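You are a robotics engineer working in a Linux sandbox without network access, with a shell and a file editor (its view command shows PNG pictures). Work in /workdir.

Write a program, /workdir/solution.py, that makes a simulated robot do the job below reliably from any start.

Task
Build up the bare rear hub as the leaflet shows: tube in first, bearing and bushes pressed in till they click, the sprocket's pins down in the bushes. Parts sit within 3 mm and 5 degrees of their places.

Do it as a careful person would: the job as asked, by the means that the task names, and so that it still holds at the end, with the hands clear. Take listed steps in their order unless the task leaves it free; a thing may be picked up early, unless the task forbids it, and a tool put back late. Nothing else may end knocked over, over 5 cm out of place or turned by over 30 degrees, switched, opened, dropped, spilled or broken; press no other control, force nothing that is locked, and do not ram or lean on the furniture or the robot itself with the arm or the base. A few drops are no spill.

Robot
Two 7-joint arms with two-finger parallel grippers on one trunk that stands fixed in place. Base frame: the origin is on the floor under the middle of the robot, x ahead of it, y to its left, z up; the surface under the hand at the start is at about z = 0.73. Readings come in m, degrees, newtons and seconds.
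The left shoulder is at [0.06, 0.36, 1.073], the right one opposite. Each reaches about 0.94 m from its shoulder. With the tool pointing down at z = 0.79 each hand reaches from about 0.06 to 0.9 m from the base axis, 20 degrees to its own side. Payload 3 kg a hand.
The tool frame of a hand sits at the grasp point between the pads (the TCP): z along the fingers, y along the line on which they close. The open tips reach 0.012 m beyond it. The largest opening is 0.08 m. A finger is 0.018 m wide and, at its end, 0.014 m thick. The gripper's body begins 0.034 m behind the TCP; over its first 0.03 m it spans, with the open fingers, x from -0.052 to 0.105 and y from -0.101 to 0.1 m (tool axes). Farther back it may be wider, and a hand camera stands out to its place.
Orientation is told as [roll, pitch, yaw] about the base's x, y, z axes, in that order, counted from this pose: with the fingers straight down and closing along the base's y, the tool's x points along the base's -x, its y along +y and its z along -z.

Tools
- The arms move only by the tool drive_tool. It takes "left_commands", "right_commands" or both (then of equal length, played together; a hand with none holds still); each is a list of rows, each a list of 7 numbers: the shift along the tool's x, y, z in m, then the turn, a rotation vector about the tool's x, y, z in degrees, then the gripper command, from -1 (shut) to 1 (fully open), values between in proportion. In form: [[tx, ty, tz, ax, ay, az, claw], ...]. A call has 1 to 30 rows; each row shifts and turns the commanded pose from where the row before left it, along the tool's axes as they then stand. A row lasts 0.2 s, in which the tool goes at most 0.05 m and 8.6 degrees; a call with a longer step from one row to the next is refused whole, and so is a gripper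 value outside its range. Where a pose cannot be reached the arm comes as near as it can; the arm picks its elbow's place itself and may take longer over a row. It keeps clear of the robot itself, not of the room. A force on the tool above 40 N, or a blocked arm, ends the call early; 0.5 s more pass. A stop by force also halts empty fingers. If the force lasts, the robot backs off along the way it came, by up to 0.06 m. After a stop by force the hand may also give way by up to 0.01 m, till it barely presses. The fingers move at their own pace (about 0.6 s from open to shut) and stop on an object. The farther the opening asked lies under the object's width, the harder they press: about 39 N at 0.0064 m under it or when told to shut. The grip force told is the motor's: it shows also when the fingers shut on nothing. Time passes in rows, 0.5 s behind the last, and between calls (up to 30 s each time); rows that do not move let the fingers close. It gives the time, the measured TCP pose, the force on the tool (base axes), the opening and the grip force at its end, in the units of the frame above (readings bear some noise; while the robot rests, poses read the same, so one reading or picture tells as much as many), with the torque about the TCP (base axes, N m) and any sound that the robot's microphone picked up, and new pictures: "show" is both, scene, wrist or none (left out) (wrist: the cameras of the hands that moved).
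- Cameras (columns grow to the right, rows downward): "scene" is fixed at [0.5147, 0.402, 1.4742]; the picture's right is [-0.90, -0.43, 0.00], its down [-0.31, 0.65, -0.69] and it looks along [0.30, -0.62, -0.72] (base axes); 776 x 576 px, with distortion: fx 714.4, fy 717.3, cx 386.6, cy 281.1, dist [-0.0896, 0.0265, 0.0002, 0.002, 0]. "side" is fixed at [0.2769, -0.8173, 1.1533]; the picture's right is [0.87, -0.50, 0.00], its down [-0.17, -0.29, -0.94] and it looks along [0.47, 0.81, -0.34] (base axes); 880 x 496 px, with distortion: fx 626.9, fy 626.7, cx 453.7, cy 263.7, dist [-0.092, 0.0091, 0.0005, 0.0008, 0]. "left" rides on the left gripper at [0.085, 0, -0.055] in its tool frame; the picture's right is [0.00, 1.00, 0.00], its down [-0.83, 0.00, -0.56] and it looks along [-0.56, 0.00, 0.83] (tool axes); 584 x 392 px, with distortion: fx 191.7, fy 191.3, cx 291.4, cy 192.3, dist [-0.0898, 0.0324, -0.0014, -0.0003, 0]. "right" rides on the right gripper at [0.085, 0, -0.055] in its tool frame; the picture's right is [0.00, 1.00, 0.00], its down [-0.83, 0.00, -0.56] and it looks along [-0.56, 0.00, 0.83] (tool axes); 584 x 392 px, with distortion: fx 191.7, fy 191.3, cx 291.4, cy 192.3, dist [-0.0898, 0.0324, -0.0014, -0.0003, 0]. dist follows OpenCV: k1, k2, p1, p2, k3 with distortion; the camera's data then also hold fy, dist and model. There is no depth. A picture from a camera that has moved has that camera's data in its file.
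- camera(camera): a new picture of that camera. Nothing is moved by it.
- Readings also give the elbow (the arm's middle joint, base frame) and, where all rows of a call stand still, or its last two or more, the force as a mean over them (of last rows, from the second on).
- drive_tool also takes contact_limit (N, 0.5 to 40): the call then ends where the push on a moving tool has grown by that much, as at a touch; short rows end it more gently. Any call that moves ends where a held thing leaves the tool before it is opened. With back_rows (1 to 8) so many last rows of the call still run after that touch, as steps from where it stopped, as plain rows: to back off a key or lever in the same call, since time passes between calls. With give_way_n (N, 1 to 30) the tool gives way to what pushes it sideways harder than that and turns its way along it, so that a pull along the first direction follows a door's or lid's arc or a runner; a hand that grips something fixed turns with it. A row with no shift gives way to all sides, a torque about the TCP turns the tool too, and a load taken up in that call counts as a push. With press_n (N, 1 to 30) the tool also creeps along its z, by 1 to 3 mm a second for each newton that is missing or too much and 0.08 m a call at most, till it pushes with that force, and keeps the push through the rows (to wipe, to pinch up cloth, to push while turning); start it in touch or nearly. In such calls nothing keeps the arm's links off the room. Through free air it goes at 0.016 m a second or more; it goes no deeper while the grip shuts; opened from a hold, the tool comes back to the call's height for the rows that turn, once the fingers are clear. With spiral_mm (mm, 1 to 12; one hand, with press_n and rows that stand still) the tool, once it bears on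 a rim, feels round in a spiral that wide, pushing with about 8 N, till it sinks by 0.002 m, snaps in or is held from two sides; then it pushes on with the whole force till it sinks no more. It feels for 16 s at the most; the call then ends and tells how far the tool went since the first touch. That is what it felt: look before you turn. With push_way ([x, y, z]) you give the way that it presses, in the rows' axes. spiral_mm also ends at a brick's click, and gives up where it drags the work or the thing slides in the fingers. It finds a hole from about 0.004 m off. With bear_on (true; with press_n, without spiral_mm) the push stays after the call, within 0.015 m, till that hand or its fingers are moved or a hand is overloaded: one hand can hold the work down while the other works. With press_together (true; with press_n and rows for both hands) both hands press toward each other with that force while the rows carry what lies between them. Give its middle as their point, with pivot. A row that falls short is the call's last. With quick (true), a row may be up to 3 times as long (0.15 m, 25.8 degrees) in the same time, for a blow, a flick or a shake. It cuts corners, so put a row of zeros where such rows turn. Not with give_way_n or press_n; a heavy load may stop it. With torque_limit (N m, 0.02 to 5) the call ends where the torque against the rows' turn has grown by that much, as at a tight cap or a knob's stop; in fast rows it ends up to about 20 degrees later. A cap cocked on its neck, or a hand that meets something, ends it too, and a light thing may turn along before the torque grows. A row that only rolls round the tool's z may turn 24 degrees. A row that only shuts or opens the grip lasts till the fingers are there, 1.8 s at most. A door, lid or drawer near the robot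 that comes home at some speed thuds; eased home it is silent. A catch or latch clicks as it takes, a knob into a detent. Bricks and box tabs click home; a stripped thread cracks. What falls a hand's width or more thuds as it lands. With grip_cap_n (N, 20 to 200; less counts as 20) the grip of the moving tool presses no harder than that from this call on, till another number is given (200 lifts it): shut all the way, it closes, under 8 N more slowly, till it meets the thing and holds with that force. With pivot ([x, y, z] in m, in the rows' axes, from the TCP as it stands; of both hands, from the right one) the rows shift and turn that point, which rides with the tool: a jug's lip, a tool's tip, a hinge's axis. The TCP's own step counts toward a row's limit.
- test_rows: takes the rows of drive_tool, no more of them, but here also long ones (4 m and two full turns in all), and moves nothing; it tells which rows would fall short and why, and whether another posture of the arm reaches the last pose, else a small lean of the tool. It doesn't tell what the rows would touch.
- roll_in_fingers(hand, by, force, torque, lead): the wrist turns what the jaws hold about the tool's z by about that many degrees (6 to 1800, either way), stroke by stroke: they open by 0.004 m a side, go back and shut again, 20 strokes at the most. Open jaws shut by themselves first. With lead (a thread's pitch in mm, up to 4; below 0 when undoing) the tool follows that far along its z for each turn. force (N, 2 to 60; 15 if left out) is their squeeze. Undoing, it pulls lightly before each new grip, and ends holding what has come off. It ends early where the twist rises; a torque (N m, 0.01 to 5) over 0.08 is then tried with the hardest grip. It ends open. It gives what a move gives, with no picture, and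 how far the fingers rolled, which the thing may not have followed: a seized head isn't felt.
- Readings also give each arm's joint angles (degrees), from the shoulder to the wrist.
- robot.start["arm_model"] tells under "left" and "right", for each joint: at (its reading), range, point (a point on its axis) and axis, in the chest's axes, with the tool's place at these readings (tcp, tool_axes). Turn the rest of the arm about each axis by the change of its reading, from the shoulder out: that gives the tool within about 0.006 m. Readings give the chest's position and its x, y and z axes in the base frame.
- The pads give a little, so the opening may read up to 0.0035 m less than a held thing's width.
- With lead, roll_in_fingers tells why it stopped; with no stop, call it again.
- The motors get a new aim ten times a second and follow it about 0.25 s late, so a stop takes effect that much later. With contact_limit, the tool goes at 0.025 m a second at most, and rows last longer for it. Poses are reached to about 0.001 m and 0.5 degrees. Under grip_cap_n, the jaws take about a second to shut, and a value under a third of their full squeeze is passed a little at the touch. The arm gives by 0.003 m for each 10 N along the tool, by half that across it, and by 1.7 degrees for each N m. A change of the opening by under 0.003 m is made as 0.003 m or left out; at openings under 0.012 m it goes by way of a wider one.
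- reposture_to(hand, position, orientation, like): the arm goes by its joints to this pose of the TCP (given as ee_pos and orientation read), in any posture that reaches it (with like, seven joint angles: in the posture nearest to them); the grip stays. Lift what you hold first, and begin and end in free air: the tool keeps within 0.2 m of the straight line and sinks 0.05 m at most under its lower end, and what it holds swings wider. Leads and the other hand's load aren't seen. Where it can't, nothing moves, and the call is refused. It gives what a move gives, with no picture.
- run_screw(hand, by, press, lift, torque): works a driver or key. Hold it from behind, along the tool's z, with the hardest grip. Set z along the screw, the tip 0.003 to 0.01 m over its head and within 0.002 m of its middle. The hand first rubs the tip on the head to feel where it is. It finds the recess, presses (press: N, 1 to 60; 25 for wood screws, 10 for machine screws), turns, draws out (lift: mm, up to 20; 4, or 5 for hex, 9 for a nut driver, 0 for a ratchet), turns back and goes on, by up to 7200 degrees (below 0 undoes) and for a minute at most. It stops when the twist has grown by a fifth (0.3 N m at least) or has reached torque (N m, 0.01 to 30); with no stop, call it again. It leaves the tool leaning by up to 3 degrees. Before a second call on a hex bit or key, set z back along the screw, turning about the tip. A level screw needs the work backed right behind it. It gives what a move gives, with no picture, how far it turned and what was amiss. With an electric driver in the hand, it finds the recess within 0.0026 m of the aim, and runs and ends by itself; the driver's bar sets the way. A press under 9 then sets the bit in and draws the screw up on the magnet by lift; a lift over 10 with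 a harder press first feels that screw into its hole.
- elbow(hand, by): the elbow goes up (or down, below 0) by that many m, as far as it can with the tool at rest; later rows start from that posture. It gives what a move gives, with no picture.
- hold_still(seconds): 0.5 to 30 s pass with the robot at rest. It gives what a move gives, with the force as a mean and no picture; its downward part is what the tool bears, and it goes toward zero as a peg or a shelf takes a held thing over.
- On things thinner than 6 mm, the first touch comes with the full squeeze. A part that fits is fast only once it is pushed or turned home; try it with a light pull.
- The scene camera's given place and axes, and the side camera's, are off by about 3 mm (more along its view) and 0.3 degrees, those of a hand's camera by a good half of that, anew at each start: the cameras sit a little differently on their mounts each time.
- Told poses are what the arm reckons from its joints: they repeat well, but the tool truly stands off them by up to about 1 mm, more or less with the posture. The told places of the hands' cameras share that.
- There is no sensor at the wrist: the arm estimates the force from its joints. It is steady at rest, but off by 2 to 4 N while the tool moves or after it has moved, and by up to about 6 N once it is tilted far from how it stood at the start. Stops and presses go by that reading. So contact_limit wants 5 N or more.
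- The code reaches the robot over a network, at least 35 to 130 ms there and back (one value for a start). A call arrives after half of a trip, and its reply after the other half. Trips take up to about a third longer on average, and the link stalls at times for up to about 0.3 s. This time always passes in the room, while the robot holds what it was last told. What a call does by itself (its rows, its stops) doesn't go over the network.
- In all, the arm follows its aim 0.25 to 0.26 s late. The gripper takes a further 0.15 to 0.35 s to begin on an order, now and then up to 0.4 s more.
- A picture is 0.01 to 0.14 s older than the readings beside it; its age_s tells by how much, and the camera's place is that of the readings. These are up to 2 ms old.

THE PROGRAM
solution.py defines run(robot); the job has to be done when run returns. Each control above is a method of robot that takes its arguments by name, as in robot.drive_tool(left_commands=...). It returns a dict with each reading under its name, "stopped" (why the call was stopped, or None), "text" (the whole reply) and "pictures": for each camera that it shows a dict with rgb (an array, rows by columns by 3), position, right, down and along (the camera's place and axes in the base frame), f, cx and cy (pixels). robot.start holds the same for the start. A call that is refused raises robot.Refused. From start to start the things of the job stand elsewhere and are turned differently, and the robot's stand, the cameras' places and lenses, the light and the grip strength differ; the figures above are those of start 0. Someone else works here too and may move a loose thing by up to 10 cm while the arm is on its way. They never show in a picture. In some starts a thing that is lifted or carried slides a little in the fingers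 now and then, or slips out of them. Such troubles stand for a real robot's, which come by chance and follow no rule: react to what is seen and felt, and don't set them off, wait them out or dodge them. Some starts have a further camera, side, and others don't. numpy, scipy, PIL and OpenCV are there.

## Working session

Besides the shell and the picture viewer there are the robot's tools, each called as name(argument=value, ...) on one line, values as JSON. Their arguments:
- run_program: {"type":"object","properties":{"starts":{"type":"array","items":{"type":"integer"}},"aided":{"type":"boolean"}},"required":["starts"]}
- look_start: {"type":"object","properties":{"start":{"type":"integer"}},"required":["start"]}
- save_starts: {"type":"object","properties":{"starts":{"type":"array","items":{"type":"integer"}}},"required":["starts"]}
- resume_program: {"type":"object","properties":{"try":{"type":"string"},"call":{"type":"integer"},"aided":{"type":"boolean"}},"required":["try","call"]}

Start 0 reads:
time_s: 0.0
left_ee_pos: [0.4787, 0.0785, 1.0306]
left_orientation: [0.0, 0.0, 0.0]
left_ft_force: [0.0, 0.0, 0.0]
left_moment: [0.0, 0.0, 0.0]
left_finger_gap: 0.08
left_finger_force: 0.0
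left_joint angles: [25.8, -4.7, 8.0, 130.4, 0.8, 54.3, 33.3]
left_elbow: [0.105, 0.3261, 1.3949]
right_ee_pos: [0.5684, -0.3015, 1.0285]
right_orientation: [0.0, 0.0, 0.0]
right_ft_force: [0.0, 0.0, 0.0]
right_moment: [0.0, 0.0, 0.0]
right_finger_gap: 0.08
right_finger_force: 0.0
right_joint angles: [4.7, -3.3, 1.9, 129.2, 0.1, 54.2, 6.4]
right_elbow: [0.1229, -0.3521, 1.393]
chest position: [0.0002, -0.0001, 1.073]
chest axes: [[1.0, 0.0, 0.0], [0.0, 1.0, 0.0], [0.0, 0.0, 1.0]]
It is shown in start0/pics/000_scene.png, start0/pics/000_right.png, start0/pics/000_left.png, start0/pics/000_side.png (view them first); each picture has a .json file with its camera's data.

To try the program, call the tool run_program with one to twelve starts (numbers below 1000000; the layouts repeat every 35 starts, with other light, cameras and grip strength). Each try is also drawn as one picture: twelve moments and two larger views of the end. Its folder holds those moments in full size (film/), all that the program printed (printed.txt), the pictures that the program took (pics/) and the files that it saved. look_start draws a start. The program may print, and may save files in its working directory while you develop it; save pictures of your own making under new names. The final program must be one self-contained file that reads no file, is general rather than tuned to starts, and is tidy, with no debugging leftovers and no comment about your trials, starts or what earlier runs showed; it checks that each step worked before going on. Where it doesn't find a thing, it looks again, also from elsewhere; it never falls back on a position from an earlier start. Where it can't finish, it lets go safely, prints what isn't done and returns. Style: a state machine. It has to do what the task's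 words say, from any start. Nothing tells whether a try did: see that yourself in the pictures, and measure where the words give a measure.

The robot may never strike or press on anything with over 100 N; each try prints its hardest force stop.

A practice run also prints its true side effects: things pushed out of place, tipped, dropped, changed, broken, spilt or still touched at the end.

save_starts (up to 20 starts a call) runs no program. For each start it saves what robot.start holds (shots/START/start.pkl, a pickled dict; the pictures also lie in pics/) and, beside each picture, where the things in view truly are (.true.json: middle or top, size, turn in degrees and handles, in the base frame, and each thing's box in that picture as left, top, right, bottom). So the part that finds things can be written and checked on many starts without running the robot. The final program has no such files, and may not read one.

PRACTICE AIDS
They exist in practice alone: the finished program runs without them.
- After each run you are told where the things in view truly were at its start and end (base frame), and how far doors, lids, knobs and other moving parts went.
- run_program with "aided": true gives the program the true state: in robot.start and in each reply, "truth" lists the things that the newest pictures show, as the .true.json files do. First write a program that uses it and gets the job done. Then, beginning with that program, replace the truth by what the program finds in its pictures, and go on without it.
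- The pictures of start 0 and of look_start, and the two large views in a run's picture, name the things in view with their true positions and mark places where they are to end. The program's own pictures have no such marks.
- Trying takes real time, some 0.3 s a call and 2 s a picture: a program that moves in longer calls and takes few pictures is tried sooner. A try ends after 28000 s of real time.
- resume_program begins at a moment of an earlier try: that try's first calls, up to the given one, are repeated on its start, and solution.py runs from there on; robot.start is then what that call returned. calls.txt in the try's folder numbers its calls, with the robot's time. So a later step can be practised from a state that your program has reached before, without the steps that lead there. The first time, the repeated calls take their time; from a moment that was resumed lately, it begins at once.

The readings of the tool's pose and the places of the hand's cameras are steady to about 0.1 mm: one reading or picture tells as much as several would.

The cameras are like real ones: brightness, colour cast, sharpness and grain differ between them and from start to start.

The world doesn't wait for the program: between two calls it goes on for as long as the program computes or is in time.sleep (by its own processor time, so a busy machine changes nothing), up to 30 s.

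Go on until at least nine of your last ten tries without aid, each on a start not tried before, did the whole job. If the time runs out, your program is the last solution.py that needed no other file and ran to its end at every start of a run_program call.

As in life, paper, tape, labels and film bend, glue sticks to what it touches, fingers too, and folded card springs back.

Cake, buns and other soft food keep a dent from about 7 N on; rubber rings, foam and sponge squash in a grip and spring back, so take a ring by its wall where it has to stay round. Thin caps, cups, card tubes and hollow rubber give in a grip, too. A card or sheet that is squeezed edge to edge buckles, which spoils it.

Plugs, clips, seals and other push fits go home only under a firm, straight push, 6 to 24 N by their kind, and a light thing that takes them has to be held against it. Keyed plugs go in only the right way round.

```bash
cd /workdir; ls -laR . | head -50; for f in start0/pics/*.json; do echo $f; cat $f; echo; done
```

```text
.:
total 16
drwxr-xr-x  4 agent agent 4096 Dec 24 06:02 .
drwxr-xr-x 22 root  root  4096 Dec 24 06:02 ..
drwxr-xr-x  2 agent agent 4096 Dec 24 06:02 pics
drwxr-xr-x  3 agent agent 4096 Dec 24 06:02 start0

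./pics:
total 8
drwxr-xr-x 2 agent agent 4096 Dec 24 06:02 .
drwxr-xr-x 4 agent agent 4096 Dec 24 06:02 ..

./start0:
total 12
drwxr-xr-x 3 agent agent 4096 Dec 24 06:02 .
drwxr-xr-x 4 agent agent 4096 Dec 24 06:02 ..
drwxr-xr-x 2 agent agent 4096 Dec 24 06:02 pics

./start0/pics:
total 1676
drwxr-xr-x 2 agent agent   4096 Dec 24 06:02 .
drwxr-xr-x 3 agent agent   4096 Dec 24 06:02 ..
-rw-r--r-- 1 agent agent    275 Jan  1  1970 000_left.json
-rw-r--r-- 1 agent agent 300670 Jan  1  1970 000_left.png
-rw-r--r-- 1 agent agent    276 Jan  1  1970 000_right.json
-rw-r--r-- 1 agent agent 263311 Jan  1  1970 000_right.png
-rw-r--r-- 1 agent agent    273 Jan  1  1970 000_scene.json
-rw-r--r-- 1 agent agent 559104 Jan  1  1970 000_scene.png
-rw-r--r-- 1 agent agent    276 Jan  1  1970 000_side.json
-rw-r--r-- 1 agent agent 559533 Jan  1  1970 000_side.png
start0/pics/000_left.json
{"position": [0.3941, 0.0784, 1.0856], "right": [0.0008, 1.0, -0.0001], "down": [0.8265, -0.0006, 0.563], "along": [0.563, -0.0004, -0.8265], "f": 191.7, "cx": 291.4, "cy": 192.3, "fy": 191.3, "dist": [-0.0898, 0.0324, -0.0014, -0.0003, 0], "model": "radial", "age_s": 0.037}
start0/pics/000_right.json
{"position": [0.4829, -0.3022, 1.0837], "right": [0.0005, 1.0, 0.0006], "down": [0.8263, -0.0008, 0.5631], "along": [0.5631, 0.0003, -0.8264], "f": 191.7, "cx": 291.4, "cy": 192.3, "fy": 191.3, "dist": [-0.0898, 0.0324, -0.0014, -0.0003, 0], "model": "radial", "age_s": 0.055}
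start0/pics/000_scene.json
{"position": [0.5147, 0.402, 1.4742], "right": [-0.9007, -0.4345, 0.0], "down": [-0.3145, 0.6519, -0.69], "along": [0.2998, -0.6215, -0.7238], "f": 714.4, "cx": 386.6, "cy": 281.1, "fy": 717.3, "dist": [-0.0896, 0.0265, 0.0002, 0.002, 0], "model": "radial", "age_s": 0.033}
start0/pics/000_side.json
{"position": [0.2769, -0.8173, 1.1533], "right": [0.8658, -0.5004, 0.0], "down": [-0.1703, -0.2947, -0.9403], "along": [0.4706, 0.8141, -0.3404], "f": 626.9, "cx": 453.7, "cy": 263.7, "fy": 626.7, "dist": [-0.092, 0.0091, 0.0005, 0.0008, 0], "model": "radial", "age_s": 0.043}
```

View /workdir/start0/pics/000_scene.png

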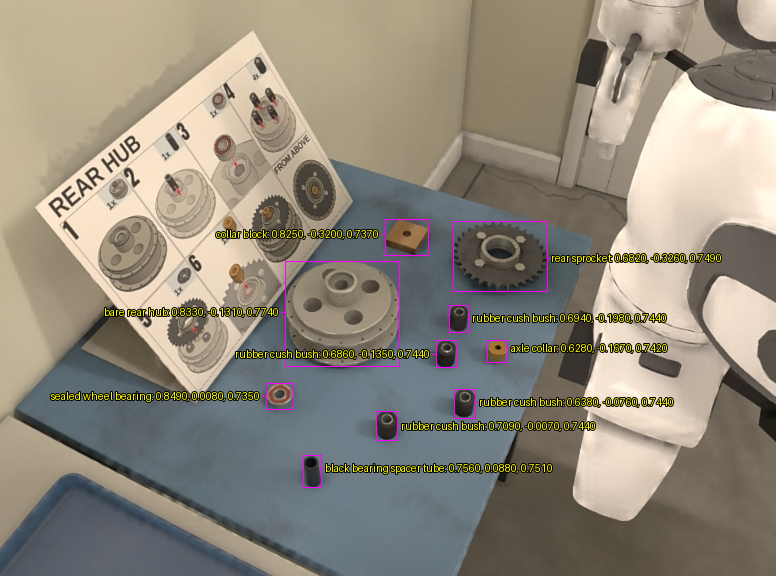

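View /workdir/start0/pics/000_right.png

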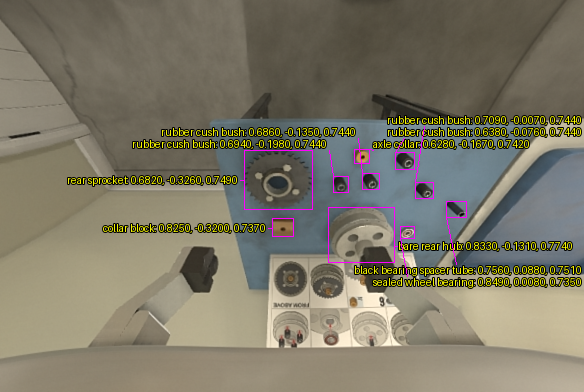

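View /workdir/start0/pics/000_left.png

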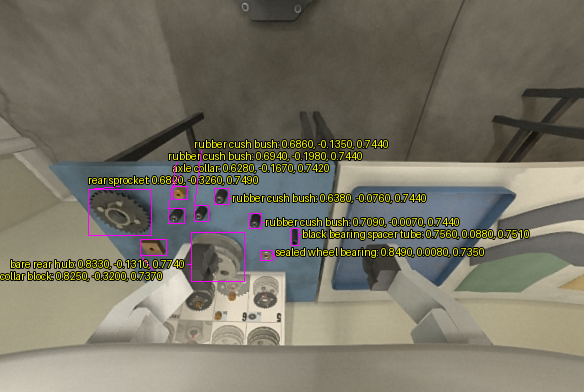

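View /workdir/start0/pics/000_side.png

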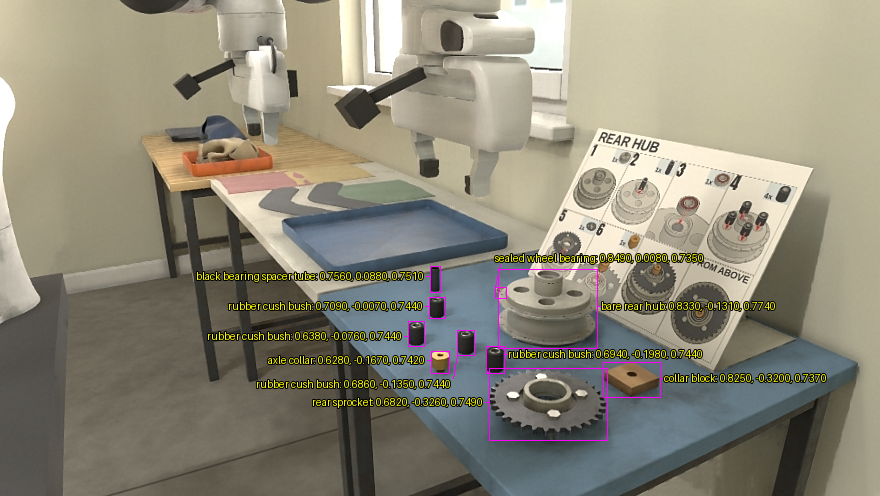

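save_starts(starts=[0,1,2,3,4,5,6,7,8,9,10,11,12,13,14,15,16,17,18,19])

```text
shots/0: start.pkl, pics/000_scene.true.json, pics/000_right.true.json, pics/000_left.true.json, pics/000_side.true.json
shots/1: start.pkl, pics/000_scene.true.json, pics/000_right.true.json, pics/000_left.true.json, pics/000_side.true.json
shots/2: start.pkl, pics/000_scene.true.json, pics/000_right.true.json, pics/000_left.true.json, pics/000_side.true.json
shots/3: start.pkl, pics/000_scene.true.json, pics/000_right.true.json, pics/000_left.true.json, pics/000_side.true.json
shots/4: start.pkl, pics/000_scene.true.json, pics/000_right.true.json, pics/000_left.true.json, pics/000_side.true.json
shots/5: start.pkl, pics/000_scene.true.json, pics/000_right.true.json, pics/000_left.true.json, pics/000_side.true.json
shots/6: start.pkl, pics/000_scene.true.json, pics/000_right.true.json, pics/000_left.true.json, pics/000_side.true.json
shots/7: start.pkl, pics/000_scene.true.json, pics/000_right.true.json, pics/000_left.true.json, pics/000_side.true.json
shots/8: start.pkl, pics/000_scene.true.json, pics/000_right.true.json, pics/000_left.true.json, pics/000_side.true.json
shots/9: start.pkl, pics/000_scene.true.json, pics/000_right.true.json, pics/000_left.true.json, pics/000_side.true.json
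shots/10: start.pkl, pics/000_scene.true.json, pics/000_right.true.json, pics/000_left.true.json, pics/000_side.true.json
shots/11: start.pkl, pics/000_scene.true.json, pics/000_right.true.json, pics/000_left.true.json, pics/000_side.true.json
shots/12: start.pkl, pics/000_scene.true.json, pics/000_right.true.json, pics/000_left.true.json, pics/000_side.true.json
shots/13: start.pkl, pics/000_scene.true.json, pics/000_right.true.json, pics/000_left.true.json, pics/000_side.true.json
shots/14: start.pkl, pics/000_scene.true.json, pics/000_right.true.json, pics/000_left.true.json, pics/000_side.true.json
shots/15: start.pkl, pics/000_scene.true.json, pics/000_right.true.json, pics/000_left.true.json, pics/000_side.true.json
shots/16: start.pkl, pics/000_scene.true.json, pics/000_right.true.json, pics/000_left.true.json, pics/000_side.true.json
shots/17: start.pkl, pics/000_scene.true.json, pics/000_right.true.json, pics/000_left.true.json, pics/000_side.true.json
shots/18: start.pkl, pics/000_scene.true.json, pics/000_right.true.json, pics/000_left.true.json, pics/000_side.true.json
shots/19: start.pkl, pics/000_scene.true.json, pics/000_right.true.json, pics/000_left.true.json, pics/000_side.true.json
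```

```bash
cd /workdir; ls -R . | head -60; nproc; free -g; python3 -c "import cv2, scipy, numpy, sys; print(cv2.__version__, scipy.__version__, numpy.__version__, sys.version)"; pip list 2>/dev/null
```

```text
.:
pics
shots
start0

./pics:

./shots:
0
1
10
11
12
13
14
15
16
17
18
19
2
3
4
5
6
7
8
9

./shots/0:
pics
start.pkl

./shots/0/pics:
000_left.json
000_left.png
000_left.true.json
000_right.json
000_right.png
000_right.true.json
000_scene.json
000_scene.png
000_scene.true.json
000_side.json
000_side.png
000_side.true.json

./shots/1:
pics
start.pkl

./shots/1/pics:
000_left.json
000_left.png
000_left.true.json
000_right.json
000_right.png
000_right.true.json
000_scene.json
000_scene.png
2
               total        used        free      shared  buff/cache   available
Mem:               3           0           3           0           0           3
Swap:              0           0           0
4.12.0 1.16.1 2.3.5 3.13.15 (main, Aug  5 2026, 12:25:43) [GCC 15.3.0]
```

```bash
cd /workdir; cat shots/0/pics/000_scene.true.json; echo; python3 -c "
import pickle
s=pickle.load(open('shots/0/start.pkl','rb'))
for k,v in s.items():
    if k=='pictures':
        for c,p in v.items(): print(c,{a:(b if a!='rgb' else b.shape) for a,b in p.items()})
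    else: print(k,repr(v))
"
```

```text
{"time_s": 0.0, "things": [{"name": "bare rear hub", "centre": [0.833, -0.131, 0.774], "size": [0.148, 0.148, 0.088], "yaw": -86.0, "tilt": 0, "foot_top_z": [0.73, 0.818], "box": [285, 261, 399, 366]}, {"name": "black bearing spacer tube", "centre": [0.756, 0.088, 0.751], "size": [0.017, 0.017, 0.042], "yaw": 107.0, "tilt": 0, "foot_top_z": [0.73, 0.772], "box": [303, 455, 321, 487]}, {"name": "rear sprocket", "centre": [0.682, -0.326, 0.749], "size": [0.135, 0.135, 0.038], "yaw": -73.0, "tilt": 0, "foot_top_z": [0.73, 0.768], "box": [453, 221, 547, 291]}, {"name": "axle collar", "centre": [0.628, -0.167, 0.742], "size": [0.024, 0.024, 0.024], "yaw": 150.0, "tilt": 0, "foot_top_z": [0.73, 0.754], "box": [487, 340, 507, 362]}, {"name": "sealed wheel bearing", "centre": [0.849, 0.008, 0.735], "size": [0.032, 0.032, 0.01], "yaw": 8.0, "tilt": 0, "foot_top_z": [0.73, 0.74], "box": [266, 383, 293, 409]}, {"name": "rubber cush bush", "centre": [0.694, -0.198, 0.744], "size": [0.024, 0.024, 0.028], "yaw": -66.0, "tilt": 0, "foot_top_z": [0.73, 0.758], "box": [449, 305, 468, 332]}, {"name": "rubber cush bush", "centre": [0.638, -0.076, 0.744], "size": [0.024, 0.024, 0.028], "yaw": 119.0, "tilt": 0, "foot_top_z": [0.73, 0.758], "box": [454, 389, 475, 418]}, {"name": "rubber cush bush", "centre": [0.686, -0.135, 0.744], "size": [0.024, 0.024, 0.028], "yaw": 37.0, "tilt": 0, "foot_top_z": [0.73, 0.758], "box": [436, 340, 456, 367]}, {"name": "rubber cush bush", "centre": [0.709, -0.007, 0.744], "size": [0.024, 0.024, 0.028], "yaw": 23.0, "tilt": 0, "foot_top_z": [0.73, 0.758], "box": [376, 411, 397, 440]}, {"name": "collar block", "centre": [0.825, -0.32, 0.737], "size": [0.05, 0.05, 0.014], "yaw": -90.0, "tilt": 0, "foot_top_z": [0.73, 0.744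], "box": [385, 219, 428, 255]}]}
stopped None
text 'time_s: 0.0\nleft_ee_pos: [0.4787, 0.0785, 1.0306]\nleft_orientation: [0.0, 0.0, 0.0]\nleft_ft_force: [0.0, 0.0, 0.0]\nleft_moment: [0.0, 0.0, 0.0]\nleft_finger_gap: 0.08\nleft_finger_force: 0.0\nleft_joint angles: [25.8, -4.7, 8.0, 130.4, 0.8, 54.3, 33.3]\nleft_elbow: [0.105, 0.3261, 1.3949]\nright_ee_pos: [0.5684, -0.3015, 1.0285]\nright_orientation: [0.0, 0.0, 0.0]\nright_ft_force: [0.0, 0.0, 0.0]\nright_moment: [0.0, 0.0, 0.0]\nright_finger_gap: 0.08\nright_finger_force: 0.0\nright_joint angles: [4.7, -3.3, 1.9, 129.2, 0.1, 54.2, 6.4]\nright_elbow: [0.1229, -0.3521, 1.393]\nchest position: [0.0002, -0.0001, 1.073]\nchest axes: [[1.0, 0.0, 0.0], [0.0, 1.0, 0.0], [0.0, 0.0, 1.0]]'
time_s 0.0
left_ee_pos [0.4787, 0.0785, 1.0306]
left_orientation [0.0, 0.0, 0.0]
left_ft_force [0.0, 0.0, 0.0]
left_moment [0.0, 0.0, 0.0]
left_finger_gap 0.08
left_finger_force 0.0
left_joint angles [25.8, -4.7, 8.0, 130.4, 0.8, 54.3, 33.3]
left_elbow [0.105, 0.3261, 1.3949]
right_ee_pos [0.5684, -0.3015, 1.0285]
right_orientation [0.0, 0.0, 0.0]
right_ft_force [0.0, 0.0, 0.0]
right_moment [0.0, 0.0, 0.0]
right_finger_gap 0.08
right_finger_force 0.0
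right_joint angles [4.7, -3.3, 1.9, 129.2, 0.1, 54.2, 6.4]
right_elbow [0.1229, -0.3521, 1.393]
chest position [0.0002, -0.0001, 1.073]
chest axes [[1.0, 0.0, 0.0], [0.0, 1.0, 0.0], [0.0, 0.0, 1.0]]
scene {'position': array([0.5147, 0.402 , 1.4742]), 'right': array([-0.9007, -0.4345,  0.    ]), 'down': array([-0.3145,  0.6519, -0.69  ]), 'along': array([ 0.2998, -0.6215, -0.7238]), 'f': 714.4, 'cx': 386.6, 'cy': 281.1, 'fy': 717.3, 'dist': array([-0.0896,  0.0265,  0.0002,  0.002 ,  0.    ]), 'model': 'radial', 'age_s': 0.033, 'rgb': (576, 776, 3)}
right {'position': array([ 0.4829, -0.3022,  1.0837]), 'right': array([5.e-04, 1.e+00, 6.e-04]), 'down': array([ 8.263e-01, -8.000e-04,  5.631e-01]), 'along': array([ 5.631e-01,  3.000e-04, -8.264e-01]), 'f': 191.7, 'cx': 291.4, 'cy': 192.3, 'fy': 191.3, 'dist': array([-0.0898,  0.0324, -0.0014, -0.0003,  0.    ]), 'model': 'radial', 'age_s': 0.055, 'rgb': (392, 584, 3)}
left {'position': array([0.3941, 0.0784, 1.0856]), 'right': array([ 8.e-04,  1.e+00, -1.e-04]), 'down': array([ 8.265e-01, -6.000e-04,  5.630e-01]), 'along': array([ 5.630e-01, -4.000e-04, -8.265e-01]), 'f': 191.7, 'cx': 291.4, 'cy': 192.3, 'fy': 191.3, 'dist': array([-0.0898,  0.0324, -0.0014, -0.0003,  0.    ]), 'model': 'radial', 'age_s': 0.037, 'rgb': (392, 584, 3)}
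side {'position': array([ 0.2769, -0.8173,  1.1533]), 'right': array([ 0.8658, -0.5004,  0.    ]), 'down': array([-0.1703, -0.2947, -0.9403]), 'along': array([ 0.4706,  0.8141, -0.3404]), 'f': 626.9, 'cx': 453.7, 'cy': 263.7, 'fy': 626.7, 'dist': array([-0.092 ,  0.0091,  0.0005,  0.0008,  0.    ]), 'model': 'radial', 'age_s': 0.043, 'rgb': (496, 880, 3)}
arm_model {'left': {'at': [25.82, -4.72, 7.98, 130.38, 0.83, 54.28, 33.3], 'range': [[-164.0, 164.0], [-99.0, 99.0], [-164.0, 164.0], [6.0, 174.0], [-164.0, 164.0], [-33.0, 179.0], [-209.0, 119.0]], 'point': [[0.06, 0.36, 0.0], [0.06, 0.36, 0.0], [0.0366, 0.3713, 0.3149], [0.1049, 0.3256, 0.3217], [0.4051, 0.1269, 0.1646], [0.4051, 0.1269, 0.1646], [0.4787, 0.0786, 0.0576]], 'axis': [[0.0, 0.0, -1.0], [0.4356, 0.9001, 0.0], [0.0741, -0.0359, -0.9966], [0.5559, 0.8312, 0.0114], [-0.6787, 0.4459, 0.5836], [0.5489, 0.8359, -0.0003], [-0.0001, 0.0005, 1.0]], 'slides': [False, False, False, False, False, False, False], 'tcp': [0.4787, 0.0785, -0.0424], 'tool_axes': [[-1.0, -0.0001, -0.0001], [-0.0001, 1.0, -0.0005], [0.0001, -0.0005, -1.0]]}, 'right': {'at': [4.67, -3.34, 1.88, 129.15, 0.14, 54.18, 6.45], 'range': [[-164.0, 164.0], [-99.0, 99.0], [-164.0, 164.0], [6.0, 174.0], [-164.0, 164.0], [-33.0, 179.0], [-209.0, 119.0]], 'point': [[0.06, -0.36, 0.0], [0.06, -0.36, 0.0], [0.0416, -0.3615, 0.3155], [0.1235, -0.3521, 0.3203], [0.4808, -0.3114, 0.1625], [0.4808, -0.3114, 0.1625], [0.5683, -0.3015, 0.0555]], 'axis': [[0.0, 0.0, 1.0], [-0.0814, 0.9967, 0.0], [-0.0581, -0.0047, 0.9983], [-0.114, 0.9935, -0.0019], [0.8058, 0.0913, -0.5851], [-0.1126, 0.9936, 0.0], [0.0001, 0.0, -1.0]], 'slides': [False, False, False, False, False, False, False], 'tcp': [0.5683, -0.3015, -0.0445], 'tool_axes': [[-1.0, -0.0003, -0.0001], [-0.0003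, 1.0, 0.0], [0.0001, 0.0, -1.0]]}}
```

save_starts(starts=[20,21,22,23,24,25,26,27,28,29,30,31,32,33,34])

```text
shots/20: start.pkl, pics/000_scene.true.json, pics/000_right.true.json, pics/000_left.true.json, pics/000_side.true.json
shots/21: start.pkl, pics/000_scene.true.json, pics/000_right.true.json, pics/000_left.true.json, pics/000_side.true.json
shots/22: start.pkl, pics/000_scene.true.json, pics/000_right.true.json, pics/000_left.true.json, pics/000_side.true.json
shots/23: start.pkl, pics/000_scene.true.json, pics/000_right.true.json, pics/000_left.true.json, pics/000_side.true.json
shots/24: start.pkl, pics/000_scene.true.json, pics/000_right.true.json, pics/000_left.true.json, pics/000_side.true.json
shots/25: start.pkl, pics/000_scene.true.json, pics/000_right.true.json, pics/000_left.true.json, pics/000_side.true.json
shots/26: start.pkl, pics/000_scene.true.json, pics/000_right.true.json, pics/000_left.true.json, pics/000_side.true.json
shots/27: start.pkl, pics/000_scene.true.json, pics/000_right.true.json, pics/000_left.true.json, pics/000_side.true.json
shots/28: start.pkl, pics/000_scene.true.json, pics/000_right.true.json, pics/000_left.true.json, pics/000_side.true.json
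shots/29: start.pkl, pics/000_scene.true.json, pics/000_right.true.json, pics/000_left.true.json, pics/000_side.true.json
shots/30: start.pkl, pics/000_scene.true.json, pics/000_right.true.json, pics/000_left.true.json, pics/000_side.true.json
shots/31: start.pkl, pics/000_scene.true.json, pics/000_right.true.json, pics/000_left.true.json, pics/000_side.true.json
shots/32: start.pkl, pics/000_scene.true.json, pics/000_right.true.json, pics/000_left.true.json, pics/000_side.true.json
shots/33: start.pkl, pics/000_scene.true.json, pics/000_right.true.json, pics/000_left.true.json, pics/000_side.true.json
shots/34: start.pkl, pics/000_scene.true.json, pics/000_right.true.json, pics/000_left.true.json, pics/000_side.true.json
```

```bash
cd /workdir; mkdir -p dev; cat > dev/summ.py <<'E'
import pickle, json, glob, numpy as np
for i in range(35):
    s=pickle.load(open(f'shots/{i}/start.pkl','rb'))
    th={}
    for f in glob.glob(f'shots/{i}/pics/*.true.json'):
        for t in json.load(open(f))['things']:
            th[(t['name'],tuple(t['centre']))]=t
    print(i, list(s['pictures']), s['left_ee_pos'], s['right_ee_pos'], s['pictures']['scene']['position'], s['pictures']['scene']['rgb'].shape, s['pictures']['left']['rgb'].shape, s['pictures']['left']['f'])
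    for k,t in sorted(th.items()):
        print('    ',t['name'],t['centre'],t['size'],t['yaw'],t['tilt'],t['foot_top_z'])
E
python3 dev/summ.py > dev/summ.txt; head -130 dev/summ.txt; grep -v '^ ' dev/summ.txt; grep '^ ' dev/summ.txt | sed -E 's/\[[^]]*\] (\[[^]]*\]).*/\1/' | sort | uniq -c
```

```text
0 ['scene', 'right', 'left', 'side'] [0.4787, 0.0785, 1.0306] [0.5684, -0.3015, 1.0285] [0.5147 0.402  1.4742] (576, 776, 3) (392, 584, 3) 191.7
     axle collar [0.628, -0.167, 0.742] [0.024, 0.024, 0.024] 150.0 0 [0.73, 0.754]
     bare rear hub [0.833, -0.131, 0.774] [0.148, 0.148, 0.088] -86.0 0 [0.73, 0.818]
     black bearing spacer tube [0.756, 0.088, 0.751] [0.017, 0.017, 0.042] 107.0 0 [0.73, 0.772]
     collar block [0.825, -0.32, 0.737] [0.05, 0.05, 0.014] -90.0 0 [0.73, 0.744]
     rear sprocket [0.682, -0.326, 0.749] [0.135, 0.135, 0.038] -73.0 0 [0.73, 0.768]
     rubber cush bush [0.638, -0.076, 0.744] [0.024, 0.024, 0.028] 119.0 0 [0.73, 0.758]
     rubber cush bush [0.686, -0.135, 0.744] [0.024, 0.024, 0.028] 37.0 0 [0.73, 0.758]
     rubber cush bush [0.694, -0.198, 0.744] [0.024, 0.024, 0.028] -66.0 0 [0.73, 0.758]
     rubber cush bush [0.709, -0.007, 0.744] [0.024, 0.024, 0.028] 23.0 0 [0.73, 0.758]
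     sealed wheel bearing [0.849, 0.008, 0.735] [0.032, 0.032, 0.01] 8.0 0 [0.73, 0.74]
1 ['scene', 'right', 'left', 'side'] [0.5701, 0.349, 1.0293] [0.6344, -0.2038, 1.0066] [0.7993 0.5903 1.4825] (576, 776, 3) (392, 584, 3) 191.7
     axle collar [0.617, 0.046, 0.742] [0.024, 0.024, 0.024] -124.0 0 [0.73, 0.754]
     bare rear hub [0.786, 0.048, 0.774] [0.148, 0.148, 0.088] -92.0 0 [0.73, 0.818]
     black bearing spacer tube [0.722, 0.158, 0.751] [0.017, 0.017, 0.042] 61.0 0 [0.73, 0.772]
     blue plastic tray [0.76, 0.545, 0.745] [0.37, 0.39, 0.03] -90.0 0 [0.73, 0.76]
     collar block [0.775, -0.17, 0.737] [0.05, 0.05, 0.014] -90.0 0 [0.73, 0.744]
     rear hub leaflet [0.976, 0.011, 0.863] [0.42, 0.193, 0.265] -90.0 0 [0.73, 0.995]
     rear sprocket [0.631, -0.191, 0.749] [0.135, 0.135, 0.038] 19.0 0 [0.73, 0.768]
     rubber cush bush [0.576, -0.02, 0.744] [0.024, 0.024, 0.028] 2.0 0 [0.73, 0.758]
     rubber cush bush [0.621, 0.159, 0.744] [0.024, 0.024, 0.028] -159.0 0 [0.73, 0.758]
     rubber cush bush [0.664, 0.26, 0.744] [0.024, 0.024, 0.028] 3.0 0 [0.73, 0.758]
     rubber cush bush [0.681, -0.018, 0.744] [0.024, 0.024, 0.028] -83.0 0 [0.73, 0.758]
     sealed wheel bearing [0.797, 0.228, 0.735] [0.032, 0.032, 0.01] 83.0 0 [0.73, 0.74]
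2 ['scene', 'right', 'left', 'side'] [0.4892, 0.1925, 1.0685] [0.5024, -0.3306, 1.0323] [0.8916 0.4747 1.4441] (576, 776, 3) (392, 584, 3) 191.7
     axle collar [0.771, -0.359, 0.742] [0.024, 0.024, 0.024] 123.0 0 [0.73, 0.754]
     bare rear hub [0.762, -0.075, 0.774] [0.148, 0.148, 0.088] -87.0 0 [0.73, 0.818]
     black bearing spacer tube [0.723, 0.036, 0.751] [0.017, 0.017, 0.042] 4.0 0 [0.73, 0.772]
     collar block [0.775, -0.27, 0.737] [0.05, 0.05, 0.014] -90.0 0 [0.73, 0.744]
     rear sprocket [0.63, -0.285, 0.749] [0.135, 0.135, 0.038] -88.0 0 [0.73, 0.768]
     rubber cush bush [0.58, -0.029, 0.744] [0.024, 0.024, 0.028] -110.0 0 [0.73, 0.758]
     rubber cush bush [0.626, 0.032, 0.744] [0.024, 0.024, 0.028] 74.0 0 [0.73, 0.758]
     rubber cush bush [0.647, -0.032, 0.744] [0.024, 0.024, 0.028] -2.0 0 [0.73, 0.758]
     rubber cush bush [0.788, 0.168, 0.744] [0.024, 0.024, 0.028] 169.0 0 [0.73, 0.758]
     sealed wheel bearing [0.679, 0.077, 0.735] [0.032, 0.032, 0.01] -3.0 0 [0.73, 0.74]
3 ['scene', 'right', 'left', 'side'] [0.4739, 0.2283, 1.0391] [0.5218, -0.1277, 0.9933] [ 0.7697 -0.5814  1.604 ] (576, 776, 3) (392, 584, 3) 191.7
     axle collar [0.765, -0.29, 0.742] [0.024, 0.024, 0.024] 59.0 0 [0.73, 0.754]
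     bare rear hub [0.773, 0.041, 0.774] [0.148, 0.148, 0.088] -106.0 0 [0.73, 0.818]
     black bearing spacer tube [0.575, 0.146, 0.751] [0.017, 0.017, 0.042] -36.0 0 [0.73, 0.772]
     collar block [0.775, -0.22, 0.737] [0.05, 0.05, 0.014] -90.0 0 [0.73, 0.744]
     rear sprocket [0.641, -0.26, 0.749] [0.135, 0.135, 0.038] -65.0 0 [0.73, 0.768]
     rubber cush bush [0.561, 0.006, 0.744] [0.024, 0.024, 0.028] -164.0 0 [0.73, 0.758]
     rubber cush bush [0.621, 0.127, 0.744] [0.024, 0.024, 0.028] 85.0 0 [0.73, 0.758]
     rubber cush bush [0.667, 0.217, 0.744] [0.024, 0.024, 0.028] -26.0 0 [0.73, 0.758]
     rubber cush bush [0.676, -0.086, 0.744] [0.024, 0.024, 0.028] -92.0 0 [0.73, 0.758]
     sealed wheel bearing [0.825, 0.216, 0.735] [0.032, 0.032, 0.01] 157.0 0 [0.73, 0.74]
4 ['scene', 'right', 'left', 'side'] [0.6106, 0.1248, 1.0884] [0.5333, -0.4425, 1.0494] [0.3625 0.8196 1.4684] (576, 776, 3) (392, 584, 3) 191.7
     axle collar [0.619, -0.104, 0.742] [0.024, 0.024, 0.024] -66.0 0 [0.73, 0.754]
     bare rear hub [0.778, -0.174, 0.774] [0.148, 0.148, 0.088] -90.0 0 [0.73, 0.818]
     black bearing spacer tube [0.568, 0.021, 0.751] [0.017, 0.017, 0.042] -146.0 0 [0.73, 0.772]
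     collar block [0.775, -0.32, 0.737] [0.05, 0.05, 0.014] -90.0 0 [0.73, 0.744]
     rear sprocket [0.634, -0.356, 0.749] [0.135, 0.135, 0.038] -4.0 0 [0.73, 0.768]
     rubber cush bush [0.618, -0.166, 0.744] [0.024, 0.024, 0.028] -5.0 0 [0.73, 0.758]
     rubber cush bush [0.623, 0.121, 0.744] [0.024, 0.024, 0.028] 22.0 0 [0.73, 0.758]
     rubber cush bush [0.668, -0.208, 0.744] [0.024, 0.024, 0.028] 30.0 0 [0.73, 0.758]
     rubber cush bush [0.81, 0.023, 0.744] [0.024, 0.024, 0.028] -37.0 0 [0.73, 0.758]
     sealed wheel bearing [0.72, -0.025, 0.735] [0.032, 0.032, 0.01] 44.0 0 [0.73, 0.74]
5 ['scene', 'right', 'left', 'side'] [0.6657, 0.1864, 1.0779] [0.5055, -0.1913, 1.0131] [ 0.4844 -0.7308  1.3694] (576, 776, 3) (392, 584, 3) 191.7
     axle collar [0.773, -0.3, 0.742] [0.024, 0.024, 0.024] 41.0 0 [0.73, 0.754]
     bare rear hub [0.78, -0.05, 0.774] [0.148, 0.148, 0.088] -90.0 0 [0.73, 0.818]
     black bearing spacer tube [0.85, 0.06, 0.751] [0.017, 0.017, 0.042] 153.0 0 [0.73, 0.772]
     collar block [0.775, -0.22, 0.737] [0.05, 0.05, 0.014] -90.0 0 [0.73, 0.744]
     rear sprocket [0.628, -0.22, 0.749] [0.135, 0.135, 0.038] -73.0 0 [0.73, 0.768]
     rubber cush bush [0.619, -0.019, 0.744] [0.024, 0.024, 0.028] 28.0 0 [0.73, 0.758]
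     rubber cush bush [0.688, 0.129, 0.744] [0.024, 0.024, 0.028] -38.0 0 [0.73, 0.758]
     rubber cush bush [0.752, 0.121, 0.744] [0.024, 0.024, 0.028] 94.0 0 [0.73, 0.758]
     rubber cush bush [0.843, 0.153, 0.744] [0.024, 0.024, 0.028] -95.0 0 [0.73, 0.758]
     sealed wheel bearing [0.621, -0.085, 0.735] [0.032, 0.032, 0.01] -33.0 0 [0.73, 0.74]
6 ['scene', 'right', 'left', 'side'] [0.5149, 0.2605, 1.0813] [0.5846, -0.1437, 1.0247] [ 0.3337 -0.8569  1.639 ] (576, 776, 3) (392, 584, 3) 191.7
     axle collar [0.769, -0.11, 0.742] [0.024, 0.024, 0.024] 75.0 0 [0.73, 0.754]
     bare rear hub [0.747, 0.013, 0.774] [0.148, 0.148, 0.088] 2.0 0 [0.73, 0.818]
     black bearing spacer tube [0.816, -0.103, 0.751] [0.017, 0.017, 0.042] 148.0 0 [0.73, 0.772]
     collar block [0.775, -0.22, 0.737] [0.05, 0.05, 0.014] -90.0 0 [0.73, 0.744]
     rear hub leaflet [0.975, -0.055, 0.863] [0.42, 0.193, 0.265] -90.0 0 [0.73, 0.995]
     rear sprocket [0.631, -0.176, 0.749] [0.135, 0.135, 0.038] 29.0 0 [0.73, 0.768]
     rubber cush bush [0.542, 0.183, 0.744] [0.024, 0.024, 0.028] -157.0 0 [0.73, 0.758]
     rubber cush bush [0.577, 0.134, 0.744] [0.024, 0.024, 0.028] -107.0 0 [0.73, 0.758]
     rubber cush bush [0.636, 0.228, 0.744] [0.024, 0.024, 0.028] -16.0 0 [0.73, 0.758]
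     rubber cush bush [0.679, 0.127, 0.744] [0.024, 0.024, 0.028] 125.0 0 [0.73, 0.758]
     sealed wheel bearing [0.804, 0.133, 0.735] [0.032, 0.032, 0.01] -173.0 0 [0.73, 0.74]
7 ['scene', 'right', 'left', 'side'] [0.6004, 0.2807, 1.0444] [0.5482, -0.2205, 1.0049] [ 0.9014 -0.6469  1.4678] (576, 776, 3) (392, 584, 3) 191.7
     axle collar [0.842, -0.258, 0.742] [0.024, 0.024, 0.024] 88.0 0 [0.73, 0.754]
     bare rear hub [0.776, 0.018, 0.774] [0.148, 0.148, 0.088] -95.0 0 [0.73, 0.818]
     black bearing spacer tube [0.875, 0.269, 0.751] [0.017, 0.017, 0.042] 79.0 0 [0.73, 0.772]
     blue plastic tray [0.76, 0.545, 0.745] [0.37, 0.39, 0.03] -90.0 0 [0.73, 0.76]
     collar block [0.775, -0.17, 0.737] [0.05, 0.05, 0.014] -90.0 0 [0.73, 0.744]
     rear sprocket [0.618, -0.229, 0.749] [0.135, 0.135, 0.038] 133.0 0 [0.73, 0.768]
     rubber cush bush [0.563, 0.204, 0.744] [0.024, 0.024, 0.028] -32.0 0 [0.73, 0.758]
     rubber cush bush [0.633, -0.054, 0.744] [0.024, 0.024, 0.028] 130.0 0 [0.73, 0.758]
     rubber cush bush [0.65, 0.053, 0.744] [0.024, 0.024, 0.028] -138.0 0 [0.73, 0.758]
     rubber cush bush [0.742, 0.213, 0.744] [0.024, 0.024, 0.028] 127.0 0 [0.73, 0.758]
     sealed wheel bearing [0.665, 0.176, 0.735] [0.032, 0.032, 0.01] 76.0 0 [0.73, 0.74]
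8 ['scene', 'right', 'left', 'side'] [0.6579, 0.1843, 1.0788] [0.5573, -0.3566, 1.0804] [1.0108 0.2224 1.5589] (576, 776, 3) (392, 584, 3) 191.7
     axle collar [0.693, -0.211, 0.742] [0.024, 0.024, 0.024] -70.0 0 [0.73, 0.754]
     bare rear hub [0.832, -0.177, 0.774] [0.148, 0.148, 0.088] -85.0 0 [0.73, 0.818]
     black bearing spacer tube [0.776, -0.017, 0.751] [0.017, 0.017, 0.042] 104.0 0 [0.73, 0.772]
     blue plastic tray [0.81, 0.395, 0.745] [0.37, 0.39, 0.03] -90.0 0 [0.73, 0.76]
     collar block [0.825, -0.32, 0.737] [0.05, 0.05, 0.014] -90.0 0 [0.73, 0.744]
     rear sprocket [0.706, -0.354, 0.749] [0.135, 0.135, 0.038] -93.0 0 [0.73, 0.768]
     rubber cush bush [0.623, -0.046, 0.744] [0.024, 0.024, 0.028] -13.0 0 [0.73, 0.758]
     rubber cush bush [0.623, 0.01, 0.744] [0.024, 0.024, 0.028] -26.0 0 [0.73, 0.758]
     rubber cush bush [0.677, -0.089, 0.744] [0.024, 0.024, 0.028] 11.0 0 [0.73, 0.758]
     rubber cush bush [0.82, 0.052, 0.744] [0.024, 0.024, 0.028] 81.0 0 [0.73, 0.758]
     sealed wheel bearing [0.847, -0.003, 0.735] [0.032, 0.032, 0.01] 105.0 0 [0.73, 0.74]
9 ['scene', 'right', 'left', 'side'] [0.6519, 0.1745, 1.0532] [0.5532, -0.3022, 1.0835] [-0.0726 -0.879   1.5555] (576, 776, 3) (392, 584, 3) 191.7
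     axle collar [0.711, -0.381, 0.742] [0.024, 0.024, 0.024] 152.0 90 [0.727, 0.756]
     bare rear hub [0.789, -0.18, 0.774] [0.148, 0.148, 0.088] -83.0 0 [0.73, 0.818]
     black bearing spacer tube [0.809, -0.057, 0.751] [0.017, 0.017, 0.042] 97.0 0 [0.73, 0.772]
     blue plastic tray [0.76, 0.395, 0.745] [0.37, 0.39, 0.03] -90.0 0 [0.73, 0.76]
     collar block [0.755, -0.341, 0.737] [0.05, 0.05, 0.014] -107.0 0 [0.73, 0.744]
     rear sprocket [0.613, -0.169, 0.749] [0.135, 0.135, 0.038] 83.0 0 [0.73, 0.768]
     rubber cush bush [0.652, -0.059, 0.744] [0.024, 0.024, 0.028] -172.0 0 [0.73, 0.758]
     rubber cush bush [0.744, 0.073, 0.744] [0.024, 0.024, 0.028] 7.0 0 [0.73, 0.758]
     rubber cush bush [0.76, 0.014, 0.744] [0.024, 0.024, 0.028] -51.0 0 [0.73, 0.758]
     rubber cush bush [0.877, 0.128, 0.744] [0.024, 0.024, 0.028] 158.0 0 [0.73, 0.758]
     sealed wheel bearing [0.592, 0.005, 0.735] [0.032, 0.032, 0.01] -59.0 0 [0.73, 0.74]
10 ['scene', 'right', 'left', 'side'] [0.6461, 0.2238, 0.9906] [0.5062, -0.2809, 1.0349] [ 0.6216 -0.5623  1.5824] (576, 776, 3) (392, 584, 3) 191.7
     axle collar [0.664, -0.05, 0.742] [0.024, 0.024, 0.024] -94.0 0 [0.73, 0.754]
     bare rear hub [0.791, -0.084, 0.774] [0.148, 0.148, 0.088] -87.0 0 [0.73, 0.818]
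     black bearing spacer tube [0.638, 0.178, 0.751] [0.017, 0.017, 0.042] -178.0 0 [0.73, 0.772]
     blue plastic tray [0.76, 0.495, 0.745] [0.37, 0.39, 0.03] -90.0 0 [0.73, 0.76]
     collar block [0.775, -0.22, 0.737] [0.05, 0.05, 0.014] -90.0 0 [0.73, 0.744]
     rear sprocket [0.632, -0.27, 0.749] [0.135, 0.135, 0.038] -154.0 0 [0.73, 0.768]
     rubber cush bush [0.678, 0.012, 0.744] [0.024, 0.024, 0.028] 121.0 0 [0.73, 0.758]
     rubber cush bush [0.71, 0.081, 0.744] [0.024, 0.024, 0.028] 5.0 0 [0.73, 0.758]
     rubber cush bush [0.781, 0.209, 0.744] [0.024, 0.024, 0.028] -111.0 0 [0.73, 0.758]
     rubber cush bush [0.796, 0.073, 0.744] [0.024, 0.024, 0.028] 171.0 0 [0.73, 0.758]
     sealed wheel bearing [0.836, 0.146, 0.735] [0.032, 0.032, 0.01] -48.0 0 [0.73, 0.74]
11 ['scene', 'right', 'left', 'side'] [0.5624, 0.2749, 1.0942] [0.5983, -0.2926, 1.0513] [ 0.1877 -0.5651  1.3254] (576, 776, 3) (392, 584, 3) 191.7
     axle collar [0.623, -0.01, 0.742] [0.024, 0.024, 0.024] -164.0 0 [0.73, 0.754]
0 ['scene', 'right', 'left', 'side'] [0.4787, 0.0785, 1.0306] [0.5684, -0.3015, 1.0285] [0.5147 0.402  1.4742] (576, 776, 3) (392, 584, 3) 191.7
1 ['scene', 'right', 'left', 'side'] [0.5701, 0.349, 1.0293] [0.6344, -0.2038, 1.0066] [0.7993 0.5903 1.4825] (576, 776, 3) (392, 584, 3) 191.7
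2 ['scene', 'right', 'left', 'side'] [0.4892, 0.1925, 1.0685] [0.5024, -0.3306, 1.0323] [0.8916 0.4747 1.4441] (576, 776, 3) (392, 584, 3) 191.7
3 ['scene', 'right', 'left', 'side'] [0.4739, 0.2283, 1.0391] [0.5218, -0.1277, 0.9933] [ 0.7697 -0.5814  1.604 ] (576, 776, 3) (392, 584, 3) 191.7
4 ['scene', 'right', 'left', 'side'] [0.6106, 0.1248, 1.0884] [0.5333, -0.4425, 1.0494] [0.3625 0.8196 1.4684] (576, 776, 3) (392, 584, 3) 191.7
5 ['scene', 'right', 'left', 'side'] [0.6657, 0.1864, 1.0779] [0.5055, -0.1913, 1.0131] [ 0.4844 -0.7308  1.3694] (576, 776, 3) (392, 584, 3) 191.7
6 ['scene', 'right', 'left', 'side'] [0.5149, 0.2605, 1.0813] [0.5846, -0.1437, 1.0247] [ 0.3337 -0.8569  1.639 ] (576, 776, 3) (392, 584, 3) 191.7
7 ['scene', 'right', 'left', 'side'] [0.6004, 0.2807, 1.0444] [0.5482, -0.2205, 1.0049] [ 0.9014 -0.6469  1.4678] (576, 776, 3) (392, 584, 3) 191.7
8 ['scene', 'right', 'left', 'side'] [0.6579, 0.1843, 1.0788] [0.5573, -0.3566, 1.0804] [1.0108 0.2224 1.5589] (576, 776, 3) (392, 584, 3) 191.7
9 ['scene', 'right', 'left', 'side'] [0.6519, 0.1745, 1.0532] [0.5532, -0.3022, 1.0835] [-0.0726 -0.879   1.5555] (576, 776, 3) (392, 584, 3) 191.7
10 ['scene', 'right', 'left', 'side'] [0.6461, 0.2238, 0.9906] [0.5062, -0.2809, 1.0349] [ 0.6216 -0.5623  1.5824] (576, 776, 3) (392, 584, 3) 191.7
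11 ['scene', 'right', 'left', 'side'] [0.5624, 0.2749, 1.0942] [0.5983, -0.2926, 1.0513] [ 0.1877 -0.5651  1.3254] (576, 776, 3) (392, 584, 3) 191.7
12 ['scene', 'right', 'left', 'side'] [0.6175, 0.29, 1.0225] [0.5138, -0.1601, 1.096] [ 0.3871 -0.816   1.7071] (576, 776, 3) (392, 584, 3) 191.7
13 ['scene', 'right', 'left', 'side'] [0.6444, 0.2424, 1.0075] [0.4991, -0.2994, 1.0005] [ 0.8823 -0.5237  1.5696] (576, 776, 3) (392, 584, 3) 191.7
14 ['scene', 'right', 'left', 'side'] [0.616, 0.2858, 1.0696] [0.5875, -0.2098, 1.0979] [-0.016  -0.8224  1.536 ] (576, 776, 3) (392, 584, 3) 191.7
15 ['scene', 'right', 'left', 'side'] [0.4552, 0.2804, 1.086] [0.512, -0.1328, 1.0502] [0.0214 1.0861 1.942 ] (576, 776, 3) (392, 584, 3) 191.7
16 ['scene', 'right', 'left', 'side'] [0.5314, 0.1993, 1.0689] [0.5145, -0.2354, 1.0153] [0.9954 0.7353 1.7657] (576, 776, 3) (392, 584, 3) 191.7
17 ['scene', 'right', 'left', 'side'] [0.5851, 0.2124, 0.9994] [0.6143, -0.2558, 1.0769] [ 0.2342 -0.6519  1.3536] (576, 776, 3) (392, 584, 3) 191.7
18 ['scene', 'right', 'left', 'side'] [0.6851, 0.1372, 1.0542] [0.5248, -0.3363, 1.0635] [ 0.8816 -0.6352  1.4747] (576, 776, 3) (392, 584, 3) 191.7
19 ['scene', 'right', 'left', 'side'] [0.518, 0.2527, 1.0829] [0.5871, -0.1177, 1.0863] [ 0.4133 -0.6214  1.4127] (576, 776, 3) (392, 584, 3) 191.7
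20 ['scene', 'right', 'left', 'side'] [0.4935, 0.3099, 1.047] [0.5304, -0.1247, 1.0257] [0.7634 0.5515 1.5734] (576, 776, 3) (392, 584, 3) 191.7
21 ['scene', 'right', 'left', 'side'] [0.594, 0.3555, 1.025] [0.6409, -0.2341, 0.9969] [1.0152 0.6135 1.4295] (576, 776, 3) (392, 584, 3) 191.7
22 ['scene', 'right', 'left', 'side'] [0.5234, 0.2146, 1.0311] [0.5345, -0.2511, 1.0519] [0.72   0.3943 1.5721] (576, 776, 3) (392, 584, 3) 191.7
23 ['scene', 'right', 'left', 'side'] [0.5508, 0.2525, 1.08] [0.4821, -0.2226, 1.0666] [0.8745 0.535  1.5122] (576, 776, 3) (392, 584, 3) 191.7
24 ['scene', 'right', 'left', 'side'] [0.5519, 0.2108, 1.0278] [0.5871, -0.3495, 1.0083] [ 0.8933 -0.5561  1.4977] (576, 776, 3) (392, 584, 3) 191.7
25 ['scene', 'right', 'left', 'side'] [0.5096, 0.273, 1.0194] [0.6525, -0.1388, 1.0068] [0.4072 0.7132 1.3787] (576, 776, 3) (392, 584, 3) 191.7
26 ['scene', 'right', 'left', 'side'] [0.6262, 0.1451, 1.0037] [0.525, -0.3, 1.0044] [ 0.978  -0.4587  1.578 ] (576, 776, 3) (392, 584, 3) 191.7
27 ['scene', 'right', 'left', 'side'] [0.5437, 0.2134, 1.0894] [0.6012, -0.3462, 1.0512] [ 0.9667 -0.4018  1.573 ] (576, 776, 3) (392, 584, 3) 191.7
28 ['scene', 'right', 'left', 'side'] [0.637, 0.1412, 1.0895] [0.5982, -0.3419, 1.0129] [ 0.965  -0.9255  1.6473] (576, 776, 3) (392, 584, 3) 191.7
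29 ['scene', 'right', 'left', 'side'] [0.4909, 0.2505, 1.0631] [0.5272, -0.2565, 0.9925] [0.8918 0.5905 1.3448] (576, 776, 3) (392, 584, 3) 191.7
30 ['scene', 'right', 'left', 'side'] [0.5235, 0.1378, 1.0692] [0.5013, -0.2821, 1.0666] [ 0.1862 -1.0197  1.628 ] (576, 776, 3) (392, 584, 3) 191.7
31 ['scene', 'right', 'left', 'side'] [0.6141, 0.1042, 1.037] [0.5185, -0.3378, 1.0228] [0.29   0.8127 1.4996] (576, 776, 3) (392, 584, 3) 191.7
32 ['scene', 'right', 'left', 'side'] [0.6034, 0.132, 1.0896] [0.5062, -0.3119, 1.0129] [ 0.4592 -0.7063  1.4628] (576, 776, 3) (392, 584, 3) 191.7
33 ['scene', 'right', 'left', 'side'] [0.5094, 0.2674, 0.9999] [0.5704, -0.1687, 0.9911] [0.8908 0.6714 1.3153] (576, 776, 3) (392, 584, 3) 191.7
34 ['scene', 'right', 'left', 'side'] [0.5069, 0.2866, 1.0149] [0.5849, -0.1246, 0.9918] [0.4162 1.0411 1.4642] (576, 776, 3) (392, 584, 3) 191.7
     35      axle collar [0.024, 0.024, 0.024]
     35      bare rear hub [0.148, 0.148, 0.088]
     35      black bearing spacer tube [0.017, 0.017, 0.042]
     14      blue plastic tray [0.37, 0.39, 0.03]
     34      collar block [0.05, 0.05, 0.014]
      5      rear hub leaflet [0.42, 0.193, 0.265]
     35      rear sprocket [0.135, 0.135, 0.038]
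    140      rubber cush bush [0.024, 0.024, 0.028]
     35      sealed wheel bearing [0.032, 0.032, 0.01]
```

```bash
cd /workdir; cat > dev/mont.py <<'E'
import pickle, sys, numpy as np, cv2
cam=sys.argv[1]; ids=[int(a) for a in sys.argv[3:]]
ims=[]
for i in ids:
    s=pickle.load(open(f'shots/{i}/start.pkl','rb'))
    im=s['pictures'][cam]['rgb'][:,:,::-1].copy()
    cv2.putText(im,str(i),(5,25),0,0.9,(0,255,255),2)
    ims.append(im)
n=2 if len(ims)<=4 else 3
while len(ims)%n: ims.append(ims[0]*0)
cv2.imwrite(sys.argv[2],np.vstack([np.hstack(ims[k:k+n]) for k in range(0,len(ims),n)]))
E
python3 dev/mont.py scene dev/m1.png 1 2 3 4 5 6 7 8 9; python3 -c "
import pickle,cv2
s=pickle.load(open('shots/0/start.pkl','rb'))
a=s['pictures']['scene']['rgb'][20:400,20:420,::-1]
cv2.imwrite('dev/leaf.png',cv2.resize(a,None,fx=3,fy=3,interpolation=cv2.INTER_CUBIC))
a=s['pictures']['side']['rgb'][120:460,400:840,::-1]
cv2.imwrite('dev/leaf2.png',cv2.resize(a,None,fx=3,fy=3,interpolation=cv2.INTER_CUBIC))
"
```

```text
(no output)
```

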